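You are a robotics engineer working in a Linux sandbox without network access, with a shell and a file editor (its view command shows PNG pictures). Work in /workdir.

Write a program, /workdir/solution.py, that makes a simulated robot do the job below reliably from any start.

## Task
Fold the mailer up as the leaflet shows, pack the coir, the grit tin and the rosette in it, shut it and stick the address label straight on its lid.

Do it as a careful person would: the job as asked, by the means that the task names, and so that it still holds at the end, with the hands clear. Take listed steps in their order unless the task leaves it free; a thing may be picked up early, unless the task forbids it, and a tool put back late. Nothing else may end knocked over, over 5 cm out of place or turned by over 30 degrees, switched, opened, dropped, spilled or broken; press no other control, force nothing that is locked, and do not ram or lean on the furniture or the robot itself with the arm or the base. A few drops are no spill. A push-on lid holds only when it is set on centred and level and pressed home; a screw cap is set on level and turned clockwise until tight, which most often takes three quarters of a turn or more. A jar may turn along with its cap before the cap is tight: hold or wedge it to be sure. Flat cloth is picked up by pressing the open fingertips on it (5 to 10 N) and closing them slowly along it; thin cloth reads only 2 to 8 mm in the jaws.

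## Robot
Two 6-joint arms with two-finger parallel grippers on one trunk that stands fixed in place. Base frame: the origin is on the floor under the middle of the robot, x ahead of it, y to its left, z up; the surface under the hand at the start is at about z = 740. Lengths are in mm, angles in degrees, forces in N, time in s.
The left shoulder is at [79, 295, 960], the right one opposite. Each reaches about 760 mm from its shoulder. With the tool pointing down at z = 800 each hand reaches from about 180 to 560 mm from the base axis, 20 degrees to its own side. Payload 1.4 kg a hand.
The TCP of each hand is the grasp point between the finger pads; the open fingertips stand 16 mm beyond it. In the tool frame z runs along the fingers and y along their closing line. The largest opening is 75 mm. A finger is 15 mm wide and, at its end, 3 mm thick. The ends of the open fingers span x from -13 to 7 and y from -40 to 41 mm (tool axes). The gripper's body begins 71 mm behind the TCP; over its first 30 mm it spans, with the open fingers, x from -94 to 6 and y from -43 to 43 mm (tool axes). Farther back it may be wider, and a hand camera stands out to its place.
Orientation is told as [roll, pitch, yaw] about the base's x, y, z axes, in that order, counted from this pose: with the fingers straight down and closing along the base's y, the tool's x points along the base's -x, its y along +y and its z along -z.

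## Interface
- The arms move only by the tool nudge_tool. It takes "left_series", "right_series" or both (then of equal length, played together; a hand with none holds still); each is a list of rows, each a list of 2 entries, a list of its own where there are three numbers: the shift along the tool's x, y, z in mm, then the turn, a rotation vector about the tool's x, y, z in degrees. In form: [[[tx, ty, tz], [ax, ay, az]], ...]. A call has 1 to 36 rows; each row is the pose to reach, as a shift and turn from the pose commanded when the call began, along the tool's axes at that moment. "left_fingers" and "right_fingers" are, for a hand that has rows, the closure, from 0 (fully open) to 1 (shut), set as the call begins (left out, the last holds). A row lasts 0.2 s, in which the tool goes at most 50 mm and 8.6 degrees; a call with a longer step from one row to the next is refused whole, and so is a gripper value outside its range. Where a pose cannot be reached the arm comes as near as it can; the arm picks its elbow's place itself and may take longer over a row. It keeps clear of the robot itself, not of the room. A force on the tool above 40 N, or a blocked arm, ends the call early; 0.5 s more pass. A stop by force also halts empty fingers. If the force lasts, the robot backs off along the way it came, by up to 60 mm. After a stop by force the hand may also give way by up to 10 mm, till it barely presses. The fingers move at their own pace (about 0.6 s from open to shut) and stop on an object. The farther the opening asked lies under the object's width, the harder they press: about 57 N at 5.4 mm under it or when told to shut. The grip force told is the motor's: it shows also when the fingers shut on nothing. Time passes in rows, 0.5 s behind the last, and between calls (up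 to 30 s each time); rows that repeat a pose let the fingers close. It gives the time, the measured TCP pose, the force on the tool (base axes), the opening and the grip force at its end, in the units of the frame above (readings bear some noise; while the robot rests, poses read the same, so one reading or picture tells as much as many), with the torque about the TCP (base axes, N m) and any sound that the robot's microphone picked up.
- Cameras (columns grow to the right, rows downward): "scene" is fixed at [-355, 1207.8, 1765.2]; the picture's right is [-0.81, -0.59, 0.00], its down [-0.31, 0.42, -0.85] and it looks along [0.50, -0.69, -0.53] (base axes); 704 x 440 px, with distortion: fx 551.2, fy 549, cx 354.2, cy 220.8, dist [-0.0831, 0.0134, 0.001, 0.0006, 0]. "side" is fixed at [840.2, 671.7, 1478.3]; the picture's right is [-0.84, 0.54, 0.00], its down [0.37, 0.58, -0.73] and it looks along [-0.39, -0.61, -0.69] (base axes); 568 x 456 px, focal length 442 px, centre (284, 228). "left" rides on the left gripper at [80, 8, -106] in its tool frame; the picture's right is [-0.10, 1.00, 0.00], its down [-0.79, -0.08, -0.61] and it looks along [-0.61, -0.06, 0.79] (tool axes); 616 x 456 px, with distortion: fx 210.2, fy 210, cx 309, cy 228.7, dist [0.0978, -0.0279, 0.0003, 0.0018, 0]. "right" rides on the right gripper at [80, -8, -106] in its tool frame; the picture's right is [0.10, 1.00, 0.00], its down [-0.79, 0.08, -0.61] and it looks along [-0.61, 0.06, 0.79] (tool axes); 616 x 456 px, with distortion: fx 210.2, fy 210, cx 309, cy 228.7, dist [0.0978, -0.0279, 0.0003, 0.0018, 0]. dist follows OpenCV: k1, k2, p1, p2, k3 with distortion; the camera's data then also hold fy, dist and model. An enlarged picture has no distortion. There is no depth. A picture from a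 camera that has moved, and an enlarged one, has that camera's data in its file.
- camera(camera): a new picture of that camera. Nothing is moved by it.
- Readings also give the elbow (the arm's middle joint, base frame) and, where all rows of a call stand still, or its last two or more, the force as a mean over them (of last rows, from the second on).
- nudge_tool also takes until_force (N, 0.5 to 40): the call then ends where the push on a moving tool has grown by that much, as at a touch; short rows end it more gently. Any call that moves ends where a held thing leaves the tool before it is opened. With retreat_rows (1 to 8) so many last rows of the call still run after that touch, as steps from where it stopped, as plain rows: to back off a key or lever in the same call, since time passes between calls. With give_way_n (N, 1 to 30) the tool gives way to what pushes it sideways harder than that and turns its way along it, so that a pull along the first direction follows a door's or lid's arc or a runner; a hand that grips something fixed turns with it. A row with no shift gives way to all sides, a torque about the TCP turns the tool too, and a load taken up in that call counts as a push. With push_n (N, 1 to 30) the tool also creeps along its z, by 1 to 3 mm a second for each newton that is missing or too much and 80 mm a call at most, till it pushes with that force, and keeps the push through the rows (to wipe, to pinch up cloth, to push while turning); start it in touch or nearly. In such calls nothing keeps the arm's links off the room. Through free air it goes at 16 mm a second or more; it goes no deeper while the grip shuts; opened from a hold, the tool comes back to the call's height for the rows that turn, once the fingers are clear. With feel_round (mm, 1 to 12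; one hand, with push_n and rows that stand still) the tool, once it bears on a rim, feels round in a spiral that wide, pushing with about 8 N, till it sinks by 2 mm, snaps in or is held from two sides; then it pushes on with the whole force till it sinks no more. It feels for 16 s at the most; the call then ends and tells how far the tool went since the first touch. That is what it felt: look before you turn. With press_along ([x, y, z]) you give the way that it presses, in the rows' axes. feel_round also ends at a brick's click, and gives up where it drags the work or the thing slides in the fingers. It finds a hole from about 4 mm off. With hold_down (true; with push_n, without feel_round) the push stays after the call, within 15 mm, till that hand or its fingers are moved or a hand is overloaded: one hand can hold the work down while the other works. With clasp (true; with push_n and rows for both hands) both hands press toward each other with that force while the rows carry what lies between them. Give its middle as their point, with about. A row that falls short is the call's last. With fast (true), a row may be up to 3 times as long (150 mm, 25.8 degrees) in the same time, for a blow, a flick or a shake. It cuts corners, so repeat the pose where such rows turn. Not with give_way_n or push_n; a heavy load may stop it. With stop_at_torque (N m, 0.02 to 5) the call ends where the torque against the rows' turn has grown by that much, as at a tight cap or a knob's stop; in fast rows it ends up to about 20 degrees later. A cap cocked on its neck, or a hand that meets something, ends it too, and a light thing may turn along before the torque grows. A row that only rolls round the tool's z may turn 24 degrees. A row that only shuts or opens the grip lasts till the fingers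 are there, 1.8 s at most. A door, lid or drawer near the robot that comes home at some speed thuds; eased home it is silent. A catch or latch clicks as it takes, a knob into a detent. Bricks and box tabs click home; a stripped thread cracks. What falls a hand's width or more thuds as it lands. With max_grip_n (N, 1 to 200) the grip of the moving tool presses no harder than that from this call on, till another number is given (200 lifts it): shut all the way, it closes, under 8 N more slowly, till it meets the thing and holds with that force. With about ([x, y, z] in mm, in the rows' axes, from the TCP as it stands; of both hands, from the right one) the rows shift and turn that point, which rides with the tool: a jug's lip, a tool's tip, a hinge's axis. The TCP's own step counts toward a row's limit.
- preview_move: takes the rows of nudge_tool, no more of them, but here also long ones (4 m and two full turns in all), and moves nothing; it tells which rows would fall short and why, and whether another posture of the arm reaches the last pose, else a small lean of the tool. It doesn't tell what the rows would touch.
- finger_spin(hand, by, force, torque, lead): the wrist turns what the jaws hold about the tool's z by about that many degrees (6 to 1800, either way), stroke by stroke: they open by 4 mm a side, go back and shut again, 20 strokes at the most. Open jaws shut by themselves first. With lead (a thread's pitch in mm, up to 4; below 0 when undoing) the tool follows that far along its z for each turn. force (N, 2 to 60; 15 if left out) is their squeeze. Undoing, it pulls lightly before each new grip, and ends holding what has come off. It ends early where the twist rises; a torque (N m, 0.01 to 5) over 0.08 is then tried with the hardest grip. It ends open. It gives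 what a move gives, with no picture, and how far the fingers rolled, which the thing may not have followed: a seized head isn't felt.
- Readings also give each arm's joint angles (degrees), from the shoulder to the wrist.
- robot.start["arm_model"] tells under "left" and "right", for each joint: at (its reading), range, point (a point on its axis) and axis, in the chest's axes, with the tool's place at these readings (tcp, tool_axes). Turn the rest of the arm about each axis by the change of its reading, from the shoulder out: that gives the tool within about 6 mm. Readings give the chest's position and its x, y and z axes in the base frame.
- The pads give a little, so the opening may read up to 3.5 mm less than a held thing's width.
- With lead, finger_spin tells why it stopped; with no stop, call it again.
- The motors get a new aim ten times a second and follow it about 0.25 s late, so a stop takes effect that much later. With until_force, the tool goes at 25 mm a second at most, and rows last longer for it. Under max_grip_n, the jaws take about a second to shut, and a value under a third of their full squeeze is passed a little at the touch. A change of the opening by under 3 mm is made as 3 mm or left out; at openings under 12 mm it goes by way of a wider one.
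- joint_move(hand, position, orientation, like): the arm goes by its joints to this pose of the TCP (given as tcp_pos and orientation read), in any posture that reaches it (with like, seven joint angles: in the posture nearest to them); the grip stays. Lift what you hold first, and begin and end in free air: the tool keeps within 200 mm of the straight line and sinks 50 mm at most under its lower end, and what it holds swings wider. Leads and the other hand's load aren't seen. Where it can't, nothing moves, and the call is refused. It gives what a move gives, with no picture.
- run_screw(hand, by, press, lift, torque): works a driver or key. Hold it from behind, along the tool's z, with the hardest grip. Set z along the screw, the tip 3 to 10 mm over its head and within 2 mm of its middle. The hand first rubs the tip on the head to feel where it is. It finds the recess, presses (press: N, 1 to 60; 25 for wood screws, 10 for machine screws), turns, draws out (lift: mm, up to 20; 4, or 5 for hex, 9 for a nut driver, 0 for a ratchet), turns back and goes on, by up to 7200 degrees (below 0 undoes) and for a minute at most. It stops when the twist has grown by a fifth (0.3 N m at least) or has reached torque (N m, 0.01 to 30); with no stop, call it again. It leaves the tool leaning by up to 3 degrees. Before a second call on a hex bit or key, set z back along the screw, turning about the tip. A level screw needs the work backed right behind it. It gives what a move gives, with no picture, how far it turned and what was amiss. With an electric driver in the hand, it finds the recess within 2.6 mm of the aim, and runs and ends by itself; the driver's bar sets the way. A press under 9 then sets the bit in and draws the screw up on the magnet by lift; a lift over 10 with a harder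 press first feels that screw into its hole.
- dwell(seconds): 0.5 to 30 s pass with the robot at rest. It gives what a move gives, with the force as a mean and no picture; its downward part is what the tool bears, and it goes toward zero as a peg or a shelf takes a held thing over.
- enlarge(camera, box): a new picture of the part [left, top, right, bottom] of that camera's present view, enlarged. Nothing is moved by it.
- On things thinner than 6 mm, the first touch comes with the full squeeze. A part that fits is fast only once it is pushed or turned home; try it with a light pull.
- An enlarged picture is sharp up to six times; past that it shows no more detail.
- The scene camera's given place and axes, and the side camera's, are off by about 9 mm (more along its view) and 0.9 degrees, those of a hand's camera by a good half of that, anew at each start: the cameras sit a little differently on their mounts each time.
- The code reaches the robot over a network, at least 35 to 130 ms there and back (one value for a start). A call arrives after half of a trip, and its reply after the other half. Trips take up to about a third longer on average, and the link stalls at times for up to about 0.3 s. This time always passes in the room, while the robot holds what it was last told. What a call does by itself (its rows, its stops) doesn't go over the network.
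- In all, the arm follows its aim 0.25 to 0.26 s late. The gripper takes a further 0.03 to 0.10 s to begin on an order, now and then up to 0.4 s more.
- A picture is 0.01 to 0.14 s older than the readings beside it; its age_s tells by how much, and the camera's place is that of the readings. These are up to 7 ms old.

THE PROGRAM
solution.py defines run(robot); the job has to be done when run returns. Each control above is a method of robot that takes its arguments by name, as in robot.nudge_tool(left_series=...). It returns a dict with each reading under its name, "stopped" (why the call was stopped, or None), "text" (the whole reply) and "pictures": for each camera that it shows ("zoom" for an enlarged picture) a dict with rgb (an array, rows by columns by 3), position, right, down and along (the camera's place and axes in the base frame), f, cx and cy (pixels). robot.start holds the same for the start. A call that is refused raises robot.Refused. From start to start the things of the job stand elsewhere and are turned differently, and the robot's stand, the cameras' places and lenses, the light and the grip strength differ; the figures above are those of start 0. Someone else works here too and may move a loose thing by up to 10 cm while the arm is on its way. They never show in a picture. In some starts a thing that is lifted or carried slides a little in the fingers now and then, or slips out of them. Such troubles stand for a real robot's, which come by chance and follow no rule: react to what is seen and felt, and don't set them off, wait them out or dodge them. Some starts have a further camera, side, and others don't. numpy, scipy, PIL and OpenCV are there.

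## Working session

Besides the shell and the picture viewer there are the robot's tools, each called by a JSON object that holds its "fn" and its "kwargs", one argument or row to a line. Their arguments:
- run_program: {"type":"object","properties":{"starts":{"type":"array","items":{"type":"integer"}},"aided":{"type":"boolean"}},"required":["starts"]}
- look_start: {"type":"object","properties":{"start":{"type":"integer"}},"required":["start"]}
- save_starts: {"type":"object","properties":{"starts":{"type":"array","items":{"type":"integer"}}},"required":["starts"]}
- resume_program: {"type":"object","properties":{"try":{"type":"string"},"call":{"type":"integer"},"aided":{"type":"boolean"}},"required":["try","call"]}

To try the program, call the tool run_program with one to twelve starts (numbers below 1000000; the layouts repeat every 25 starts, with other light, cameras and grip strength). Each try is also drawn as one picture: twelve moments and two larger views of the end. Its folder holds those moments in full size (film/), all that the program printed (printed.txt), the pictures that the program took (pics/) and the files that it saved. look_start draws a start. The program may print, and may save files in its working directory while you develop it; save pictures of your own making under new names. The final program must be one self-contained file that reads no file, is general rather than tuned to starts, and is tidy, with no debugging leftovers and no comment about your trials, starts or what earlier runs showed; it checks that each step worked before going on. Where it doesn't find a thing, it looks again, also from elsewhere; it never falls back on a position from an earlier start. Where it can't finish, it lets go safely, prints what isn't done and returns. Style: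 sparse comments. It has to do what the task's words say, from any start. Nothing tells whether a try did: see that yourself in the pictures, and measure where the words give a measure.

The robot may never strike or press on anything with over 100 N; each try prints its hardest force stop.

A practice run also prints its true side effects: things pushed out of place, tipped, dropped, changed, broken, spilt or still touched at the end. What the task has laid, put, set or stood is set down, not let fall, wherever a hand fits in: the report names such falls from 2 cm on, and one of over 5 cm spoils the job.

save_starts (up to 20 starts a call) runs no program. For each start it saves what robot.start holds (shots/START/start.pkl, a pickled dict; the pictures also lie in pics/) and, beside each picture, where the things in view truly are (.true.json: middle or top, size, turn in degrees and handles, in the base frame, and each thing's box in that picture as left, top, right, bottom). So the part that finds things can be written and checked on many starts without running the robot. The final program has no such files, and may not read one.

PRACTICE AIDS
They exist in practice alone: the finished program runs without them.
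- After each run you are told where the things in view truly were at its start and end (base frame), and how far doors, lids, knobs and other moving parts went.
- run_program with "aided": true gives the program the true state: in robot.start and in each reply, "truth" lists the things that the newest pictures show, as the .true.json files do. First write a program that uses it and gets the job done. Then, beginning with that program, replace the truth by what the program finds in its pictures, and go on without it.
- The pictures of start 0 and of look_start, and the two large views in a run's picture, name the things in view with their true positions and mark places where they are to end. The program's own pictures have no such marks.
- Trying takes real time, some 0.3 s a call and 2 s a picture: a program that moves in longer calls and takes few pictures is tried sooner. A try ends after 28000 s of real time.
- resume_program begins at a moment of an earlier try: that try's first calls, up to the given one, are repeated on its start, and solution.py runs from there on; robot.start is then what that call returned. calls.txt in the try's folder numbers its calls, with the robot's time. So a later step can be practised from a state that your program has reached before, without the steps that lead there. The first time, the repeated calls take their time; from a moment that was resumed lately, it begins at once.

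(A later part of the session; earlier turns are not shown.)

{"fn": "resume_program", "kwargs": {
  "try": "131_start13",
  "call": 28,
  "aided": true
}}

```text
start 13: the program crashed; ended at 37 s after 0 calls; force stops 0; side effects: none; picture: runs/133_start13/film.png
truly, at the start (base frame, mm): mailer middle [409.0, 68.0, 741.0], turned -92.0 degrees; coir middle [368.0, 440.0, 760.0], turned 103.0 degrees; mailer inside top [413.0, 68.0, 743.0], turned -92.0 degrees; grit tin middle [451.0, 459.0, 760.0], turned 103.0 degrees; rosette middle [533.0, 477.0, 766.0], turned 103.0 degrees; address label middle [503.0, -289.0, 815.0], turned -79.0 degrees; label feeder middle [539.0, -282.0, 777.0], turned -79.0 degrees; mailer right inner wall middle [403.0, -145.0, 741.0], turned to 0.0 degrees (shut 90.0, open 0.0); goods board middle [451.0, 459.0, 744.0], turned 103.0 degrees; mailer right wall top middle [404.0, -107.0, 741.0], turned to 0.0 degrees (shut 90.0, open 0.0); mailer right front ear middle [308.0, -58.0, 741.0], turned to -0.0 degrees (shut 90.0, open 0.0); mailer right outer wall middle [405.0, -70.0, 741.0], turned to 0.0 degrees (shut 90.0, open 0.0); mailer right back ear middle [502.0, -63.0, 741.0], turned to 0.0 degrees (shut 90.0, open 0.0); mailer left inner wall middle [415.0, 281.0, 741.0], turned to 0.0 degrees (shut 90.0, open 0.0)
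truly, at the end (base frame, mm): mailer middle [409.0, 68.0, 741.0], turned -92.0 degrees; coir middle [368.0, 440.0, 760.0], turned 103.0 degrees; mailer inside top [413.0, 68.0, 743.0], turned -92.0 degrees; grit tin middle [451.0, 459.0, 760.0], turned 103.0 degrees; rosette middle [533.0, 477.0, 766.0], turned 103.0 degrees; address label middle [503.0, -289.0, 815.0], turned -79.0 degrees; mailer left front ear middle [315.0, 200.0, 741.0], turned to -0.0 degrees (shut 90.0, open 0.0); mailer left inner wall middle [415.0, 281.0, 741.0], turned to 0.0 degrees (shut 90.0, open 0.0); mailer left wall top middle [414.0, 244.0, 741.0], turned to 0.0 degrees (shut 90.0, open 0.0); mailer left outer wall middle [413.0, 206.0, 741.0], turned to 0.0 degrees (shut 90.0, open 0.0); mailer right inner wall middle [403.0, -145.0, 741.0], turned to 0.0 degrees (shut 90.0, open 0.0); label feeder middle [539.0, -282.0, 777.0], turned -79.0 degrees; mailer right wall top middle [404.0, -107.0, 741.0], turned to 0.0 degrees (shut 90.0, open 0.0); goods board middle [451.0, 459.0, 744.0], turned 103.0 degrees; mailer left back ear middle [510.0, 194.0, 741.0], turned to 0.0 degrees (shut 90.0, open 0.0); mailer front wall middle [311.0, 71.0, 741.0], turned to 0.0 degrees (shut 90.0, open 0.0)
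truly, parts that move: mailer right inner wall turns from 90 (shut) to 0 (open) degrees: 0 at the start, 0 to 0 on the way, 0 at the end; mailer right wall top turns from 90 (shut) to 0 (open) degrees: 0 at the start, 0 to 0 on the way, 0 at the end; mailer right front ear turns from 90 (shut) to 0 (open) degrees: -0 at the start, -0 to -0 on the way, -0 at the end; mailer right outer wall turns from 90 (shut) to 0 (open) degrees: 0 at the start, 0 to 0 on the way, 0 at the end; mailer right back ear turns from 90 (shut) to 0 (open) degrees: 0 at the start, 0 to 0 on the way, 0 at the end; mailer left inner wall turns from 90 (shut) to 0 (open) degrees: 0 at the start, 0 to 0 on the way, 0 at the end; mailer left front ear turns from 90 (shut) to 0 (open) degrees: -0 at the start, -0 to -0 on the way, -0 at the end; mailer left wall top turns from 90 (shut) to 0 (open) degrees: 0 at the start, 0 to 0 on the way, 0 at the end
Traceback (most recent call last):
  File "solution.py", line 16, in run
    r=robot.preview_move(right_series=[[(T0.T@(p-p0)).round(2).tolist(),logR(T0.T@T).round(2).tolist()] for p,T in rows])
FileNotFoundError: [Errno 2] No such file or directory: '.link/new'
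```

```bash
cd /workdir && ./lg; python3 - <<'E'
import pickle,re,collections
O=pickle.load(open('/workdir/v/probe.pkl','rb')); print(len(O))
for k,v in collections.Counter(re.sub(r'[-\d.]+','#',o[5])[:260] for o in O).most_common(8): print(v,k)
E
```

```text
  File "solution.py", line 16, in run
    r=robot.preview_move(right_series=[[(T0.T@(p-p0)).round(2).tolist(),logR(T0.T@T).round(2).tolist()] for p,T in rows])
         ~~~~^^^^^^^^^^^^^^^^^^
FileNotFoundError: [Errno 2] No such file or directory: '.link/new'
28 37.0 s cameraTraceback (most recent call last):
  File "<stdin>", line 2, in <module>
FileNotFoundError: [Errno 2] No such file or directory: '/workdir/v/probe.pkl'
```

```bash
cd /workdir && ls && wc -l *.py && cat solution.py
```

```text
__pycache__
bot.py
cat.py
chk.py
ck
core.py
crop.py
dev.py
eye.py
job.py
keep
kin.py
lg
lib0.py
lint.py
model.py
pics
plotlay.py
runs
see.py
shots
solution.py
start0
steps.py
t1.py
t2.py
t3.py
t4.py
t5.py
v
vis.py
  149 bot.py
   10 cat.py
    4 chk.py
  124 core.py
    8 crop.py
   76 dev.py
   42 eye.py
  166 job.py
   55 kin.py
  159 lib0.py
    8 lint.py
   92 model.py
   25 plotlay.py
  176 see.py
   19 solution.py
  206 steps.py
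   26 t1.py
   12 t2.py
   32 t3.py
   11 t4.py
    9 t5.py
   16 vis.py
 1425 total
import sys; sys.path.insert(0,'/workdir')
from dev import *
from job import *
import os
def run(robot):
    B=begin(robot); os.chdir('/workdir'); from t1 import things; TH=[things(n)['address label'] for n in range(25)]
    B.err={h:np.zeros(18) for h in SG}; B.sync(L,R); out=[]; first=True
    for n,t in enumerate(TH):
        F=Frame(*t['centre'][:2],t['yaw']+90); row=[]
        for side in (1,-1):
            for slew in range(-90,91,10):
                P=label_pose(F,(slew,side),14,75,5); m=ik(R,*P)[1]
                if m<1: continue
                p0,T0=B.cmd[R]; q0,q1=ik(R,p0,T0)[0],ik(R,*P)[0]
                rows=[fk(R,q0+(q1-q0)*k) for k in (.2,.4,.6,.8,1)]; rows=[(Pp[6]+UP*(60*(1-k)),T) for k,(Pp,A,T) in zip((.2,.4,.6,.8,1),rows)]
                r=robot.preview_move(right_series=[[(T0.T@(p-p0)).round(2).tolist(),logR(T0.T@T).round(2).tolist()] for p,T in rows])
                out.append((n,side,slew,m,P,r['text']))
                if first: print(r.keys(),r['text']); first=False
    pickle.dump(out,open('/workdir/v/probe.pkl','wb'))
```

```bash
cd /workdir && cat kin.py && cat bot.py
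```

```text
import numpy as np, cv2
from scipy.spatial.transform import Rotation
from scipy.optimize import least_squares
from scipy.ndimage import gaussian_filter1d
L,R='left','right'
SG={L:1,R:-1}
OTHER={L:R,R:L}
TABLE=740.
def vec(*v): return np.array(v,float)
def norm(v,axis=None): return np.linalg.norm(v,axis=axis)
def unit(v): return np.asarray(v,float)/norm(v)
def sd(a): return np.sin(np.radians(a))
def cd(a): return np.cos(np.radians(a))
def rv(v): return cv2.Rodrigues(np.radians(vec(*v)))[0]
def logR(Q): return np.degrees(Rotation.from_matrix(Q).as_rotvec())
UP=vec(0,0,1)
DOWN=np.diag([-1.,1,-1])
TIP=vec(1,0,16)
EDGE=vec(7,0,16)
LIMITS=vec((-148,173),(-88,118),(2,175),(-88,88),(2,178),(-118,118))
STIFFNESS=vec(280,400,400,25,15,10)
def fk(h,q):
    "Points and axes of the six joints, then the TCP, and the tool's axes."
    y=300*SG[h]
    P=vec((60,y,919),(80,y,960),(80,y,1224),(325,y,1284),(325,y,1210),(325,y,1174.7),(281,y,1043.7))
    A=vec((0,0,-SG[h]),(0,1,0),(0,1,0),(0,1,0),(SG[h],0,0),(0,0,SG[h])); T=DOWN
    for i,angle in enumerate(q-vec(0,0,90,90,90,0)):
        Q=rv(A[i]*angle); P[i+1:]=P[i]+(P[i+1:]-P[i])@Q.T; A[i+1:]=A[i+1:]@Q.T; T=Q@T
    return P,A,T
def ik(h,p,T):
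    "Joint angles for a pose, and the margin that is left to the limits."
    W=p+T@(-44,0,-166.3)-(60,300*SG[h],960); az=np.degrees(np.arctan2(W[1],W[0])); Q=rv((0,0,-az)); W=Q@W; T=Q@T
    pitch=np.degrees(np.arctan2(-T[0,2],-T[2,2])); side=np.degrees(np.arcsin(np.clip(T[1,2],-1,1)))
    x,z=W[0]-20+74*sd(pitch),W[2]+74*cd(pitch); upper,fore,far=264,np.hypot(245,60),np.hypot(x,z)
    bend=np.degrees(np.arccos(np.clip((far**2-upper**2-fore**2)/(2*upper*fore),-1,1)))
    q2=np.degrees(np.arctan2(x,z)-np.arctan2(fore*sd(bend),upper+fore*cd(bend))); q3=bend+13.76
    Q=(rv((0,pitch,0))@rv((side,0,0))).T@T@DOWN
    q=vec(-SG[h]*az,q2,q3,180+pitch-q2-q3,90+SG[h]*side,SG[h]*np.degrees(np.arctan2(Q[1,0],Q[0,0])))
    return q,min((q-LIMITS[:,0]).min(),(LIMITS[:,1]-q).min(),(upper+fore-far)/2)
def axes(z,x):
    z=unit(z); x=unit(x-z*(x@z))
    return np.stack([x,np.cross(z,x),z],1)
# An arm's errors: joint offsets, shift and turn of its foot, shift and turn of its camera.
SPREAD=np.repeat([1.,2.5,4,.6,7,.5],3)
def true_pose(h,q,err):
    P,A,T=fk(h,q); sag=np.zeros(6)
    sag[3:5]=.0045*np.cross(A[3:5],P[6]+T@(-35,0,-95)-P[3:5])@-UP
    P,A,T=fk(h,q+err[:6]+sag); Q=rv(err[9:12])
    return P[1]+err[6:9]+Q@(P[6]-P[1]),Q@T
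def read_pose(h,pose,err):
    "What the readings show when the tool truly is at this pose."
    p,T=pose
    for _ in range(2):
        q=ik(h,p,T)[0]; P,A,T0=fk(h,q); p1,T1=true_pose(h,q,err); p,T=pose[0]+P[6]-p1,T0@T1.T@pose[1]
    return p,T
from see import *
JOINTS=[0,1,3,4,5,6]
def lean(ahead=0,out=0):
    "Direction from fingertip to wrist for a lean away from the robot and outward."
    return unit([np.tan(np.radians(ahead)),np.tan(np.radians(out)),1])
def slant(rise,around): return vec(cd(rise)*sd(around),cd(rise)*cd(around),sd(rise))
def heading(c):
    "The camera's side of the hand: 0 is outward, -90 is toward the robot."
    return vec(sd(c),cd(c),0)
class Frame:
    "A place on the table. Each hand sees it mirrored: a runs away from the robot and b outward."
    def __init__(s,x,y,yaw):
        s.o=vec(x,y,TABLE); s.yaw=yaw; s.R=rv((0,0,yaw))
    def axes(s,h): return s.R*(1,SG[h],1)
    def __call__(s,h,tip,up=UP,cam=-90,at=TIP,pad=None):
        A=s.axes(h); T=axes(-A@up,A@(heading(cam) if np.isscalar(cam) else vec(*cam))); p=s.o+A@vec(*tip)-T@at
        if pad is not None: p=p-T[:,1]*np.sign(T[:,1]@A@vec(*pad))*norm(pad)
        return p,T
    def local(s,h,X): return s.axes(h).T@(X-s.o)
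    def moved(s,a=0,b=0,turn=0): return Frame(*(s.o+s.R@(a,b,0))[:2],s.yaw+turn)
def reading(r,h):
    T=Rotation.from_euler('xyz',r[h+'_orientation'],degrees=True).as_matrix()@DOWN
    return vec(*r[h+'_tcp_pos']),T,vec(*r[h+'_joint angles'])[JOINTS]
class Shot:
    "A hand's picture, with the camera's place in the tool's axes."
    def __init__(s,h,picture,r):
        s.h=h; s.cam=Cam(picture); p,T,s.q=reading(r,h); s.mount=T.T@(s.cam.o-p),T.T@s.cam.R
    def place(s,err):
        p,T=true_pose(s.h,s.q,err)
        return p+T@(s.mount[0]+err[12:15]),T@rv(err[15:])@s.mount[1]
    def view(s,err):
        s.cam.o,s.cam.R=s.place(err[s.h])
        return s.cam
def calibrate(sights,tips,blank):
    "Both arms' errors and the blank's place, from where each picture shows the blank and the fingertips."
    def unpack(z): return {L:z[:18]*SPREAD,R:z[18:36]*SPREAD},Mailer(blank.o+(*z[36:38]*30,0),rv(UP*z[38]*5)@blank.R)
    def misfit(z):
        err,box=unpack(z); out=[]
        for shot,o,Q in sights:
            o1,Q1=shot.place(err[shot.h]); d=np.r_[(box.o+box.R@(o+160*Q[:,2])-o1-160*Q1[:,2])/.9,np.degrees(cv2.Rodrigues(box.R@Q@Q1.T)[0][:,0])/.22]
            out+=list(d/np.sqrt(1+norm(d)/4))
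        for shot,rays,points in tips:
            e=err[shot.h]; d=(points-shot.mount[0]-e[12:15])@rv(e[15:])@shot.mount[1]; d=(d[:,:2]/d[:,2:]-rays).ravel()*300
            out+=list(d/np.sqrt(1+norm(d)/4))
        return np.r_[out,z]
    best=least_squares(misfit,np.zeros(39),method='lm',ftol=1e-4)
    return *unpack(best.x),norm(best.fun[:6*len(sights)].reshape(-1,6),1)
def sight(shot,box):
    return shot,box.R.T@(shot.cam.o-box.o),box.R.T@shot.cam.R
def tip_sight(shot,width):
    points=vec((6.2,-2-width/2,16),(6.2,2+width/2,16)) if width>10 else vec((5.9,0,16))
    cam=shot.cam; found=fingertips(cam,cam.px((points-shot.mount[0])@shot.mount[1]@cam.R.T+cam.o))
    return [] if found is None else [(shot,(cam.ray(found)@cam.R)[:,:2],points)]
class Failed(Exception):
    "A step did not work."
class Bot:
    "The two arms, commanded and read in true poses."
    def __init__(s,robot):
        s.robot=robot; s.last=robot.start; s.err={h:np.zeros(18) for h in SG}; s.cmd={}; s.pressed={}; s.stop=None; s.misfit=[]
        s.sync(L,R)
    def call(s,name,**kw):
        r=getattr(s.robot,name)(**kw)
        if 'left_tcp_pos' in r: s.last=r
        return r
    def pose(s,h):
        p,T,q=reading(s.last,h); P,_,T0=fk(h,q); p1,T1=true_pose(h,q,s.err[h])
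        return p+p1-P[6],T1@T0.T@T
    def tip(s,h,at=TIP):
        p,T=s.pose(h)
        return p+T@at
    def force(s,h): return vec(*s.last.get(h+'_mean force',s.last[h+'_wrist_force']))
    def width(s,h): return s.last[h+'_grip_width']
    def sync(s,*hands):
        for h in hands: s.cmd[h]=s.pose(h)
    def recalibrate(s,sights,tips,blank):
        s.err,blank,s.misfit=calibrate(sights,tips,blank); s.sync(L,R)
        return blank
    def level(s,h): s.cmd[h]=np.r_[s.cmd[h][0][:2],s.pose(h)[0][2]],s.cmd[h][1]
    def send(s,rows,jaws=None,along=None,**options):
        "Plays poses; tells whether all of them were played."
        for i in range(0,len(next(iter(rows.values()))),36):
            args=dict(options)
            for h in rows:
                p0,T0=read_pose(h,s.cmd[h],s.err[h]); poses=[read_pose(h,row,s.err[h]) for row in rows[h][i:i+36]]
                args[h+'_series']=[[(T0.T@(p-p0)).round(3).tolist(),logR(T0.T@T).round(3).tolist()] for p,T in poses]
                if jaws and h in jaws: args[h+'_fingers']=1-jaws[h]/75
                if along is not None: args['press_along']=(s.cmd[h][1].T@unit(along)).round(4).tolist()
                s.cmd[h]=rows[h][i:i+36][-1]
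            r=s.call('nudge_tool',**args); s.stop=r['stopped'] or ('out of reach' if 'out of reach' in r['text'] else None)
            if s.stop:
                s.sync(*rows)
                return False
        return True
    def insist(s,ways,jaws=None,**options):
        "A move that goes on when card gives way between the fingers."
        for _ in range(3):
            if s.go(ways,jaws,**options) or 'left the tool' not in s.stop: break
    def go(s,ways,jaws=None,step=25,turn=6,rest=0,**options):
        "Moves the hands together through their lists of poses."
        ways={h:[s.cmd[h]]+(w if isinstance(w,list) else [w]) for h,w in ways.items()}; rows={h:[] for h in ways}
        for k in range(1,max(map(len,ways.values()))):
            legs={h:(w[min(k-1,len(w)-1)],w[min(k,len(w)-1)]) for h,w in ways.items()}
            n=1+int(max(max(norm(b[0]-a[0])/step,norm(logR(a[1].T@b[1]))/turn) for a,b in legs.values()))
            for h,(a,b) in legs.items():
                d=logR(a[1].T@b[1]); rows[h]+=[(a[0]+(b[0]-a[0])*i/n,a[1]@rv(d*i/n)) for i in range(1,n+1)]
        return s.send({h:w+w[-1:]*rest for h,w in rows.items()},jaws,**options)
    def travel(s,goals,jaws=None,step=35,**options):
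        "Straight moves in free air on which the wrists turn as their joints do."
        ways={}
        for h,(p,T) in goals.items():
            p0,T0=s.cmd[h]; q0,q1=ik(h,p0,T0)[0],ik(h,p,T)[0]
            ways[h]=[(p0+(p-p0)*k,fk(h,q0+(q1-q0)*k)[2]) for k in (1/3,2/3)]+[(p,T)]
        return s.go(ways,jaws,step,8,1,**options)
    def shift(s,ways,jaws=None,**options):
        return s.send({h:[(s.cmd[h][0]+d,s.cmd[h][1]) for d in ds] for h,ds in ways.items()},jaws,**options)
    def jaws(s,h,width,rows=2,**options): return s.shift({h:[0*UP]*rows},{h:width},**options)
    def settle(s,*hands,tries=2,tol=1.2):
        "Takes out what a hand in free air stands off its command."
        goal=dict(s.cmd)
        for _ in range(tries):
            off={h:goal[h][0]-s.pose(h)[0] for h in hands}
            if max(map(norm,off.values()))<tol: break
            if not s.shift({h:[d*min(.8,12/(norm(d)+1e-9))]*2 for h,d in off.items()}): return
        s.cmd.update(goal)
    def turn(s,h,axis,angle,at,step=3,jaws=None,**options):
        p,T=s.cmd[h]; c=p+T@at; n=int(abs(angle)/step)+1; turns=[rv(axis*angle*min(1,i/n)) for i in range(1,n+2)]
        return s.send({h:[(c+Q@(p-c),Q@T) for Q in turns]},jaws,**options)
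    def feel(s,h,force=8):
        "Lowers the hand till it stands on something."
        for rows in (5,3,3,3,3,3):
            z=s.tip(h)[2]; s.shift({h:[0*UP]*rows},push_n=force,along=-UP)
            if z-s.tip(h)[2]<1 or s.force(h)[2]>force+1: break
        s.level(h)
    def hold(s,h,force=22):
        s.feel(h); s.pressed[h]=0*UP; more=force-8
        for _ in range(3):
            d=give(h,s.pose(h),-UP*more,TIP); n=int(norm(d)/8)+1; s.pressed[h]=s.pressed[h]+d
            s.shift({h:[d*min(1,i/n) for i in range(1,n+2)]}); more=force+2-s.force(h)[2]
            if more<5: break
    def unhold(s,h,away=50*UP):
        d=-s.pressed.pop(h,0*UP); s.shift({h:[d/2,d,d]+[d+away*i/3 for i in (1,2,3,3)]}); s.sync(h)
    def shot(s,h):
        r=s.call('camera',camera=h)
        return Shot(h,r['pictures'][h],s.last)
def give(h,pose,force,at):
    "How far the command has to lead for a fingertip to push with this force."
    P,A,T=fk(h,ik(h,*pose)[0]); J=np.cross(A,(P[6]+T@at-P[:6])/1000).T
    return 1000*J@(J.T@force/STIFFNESS)
def lead(h,pose,force,at=EDGE): return pose[0]+give(h,pose,force,at),pose[1]
```

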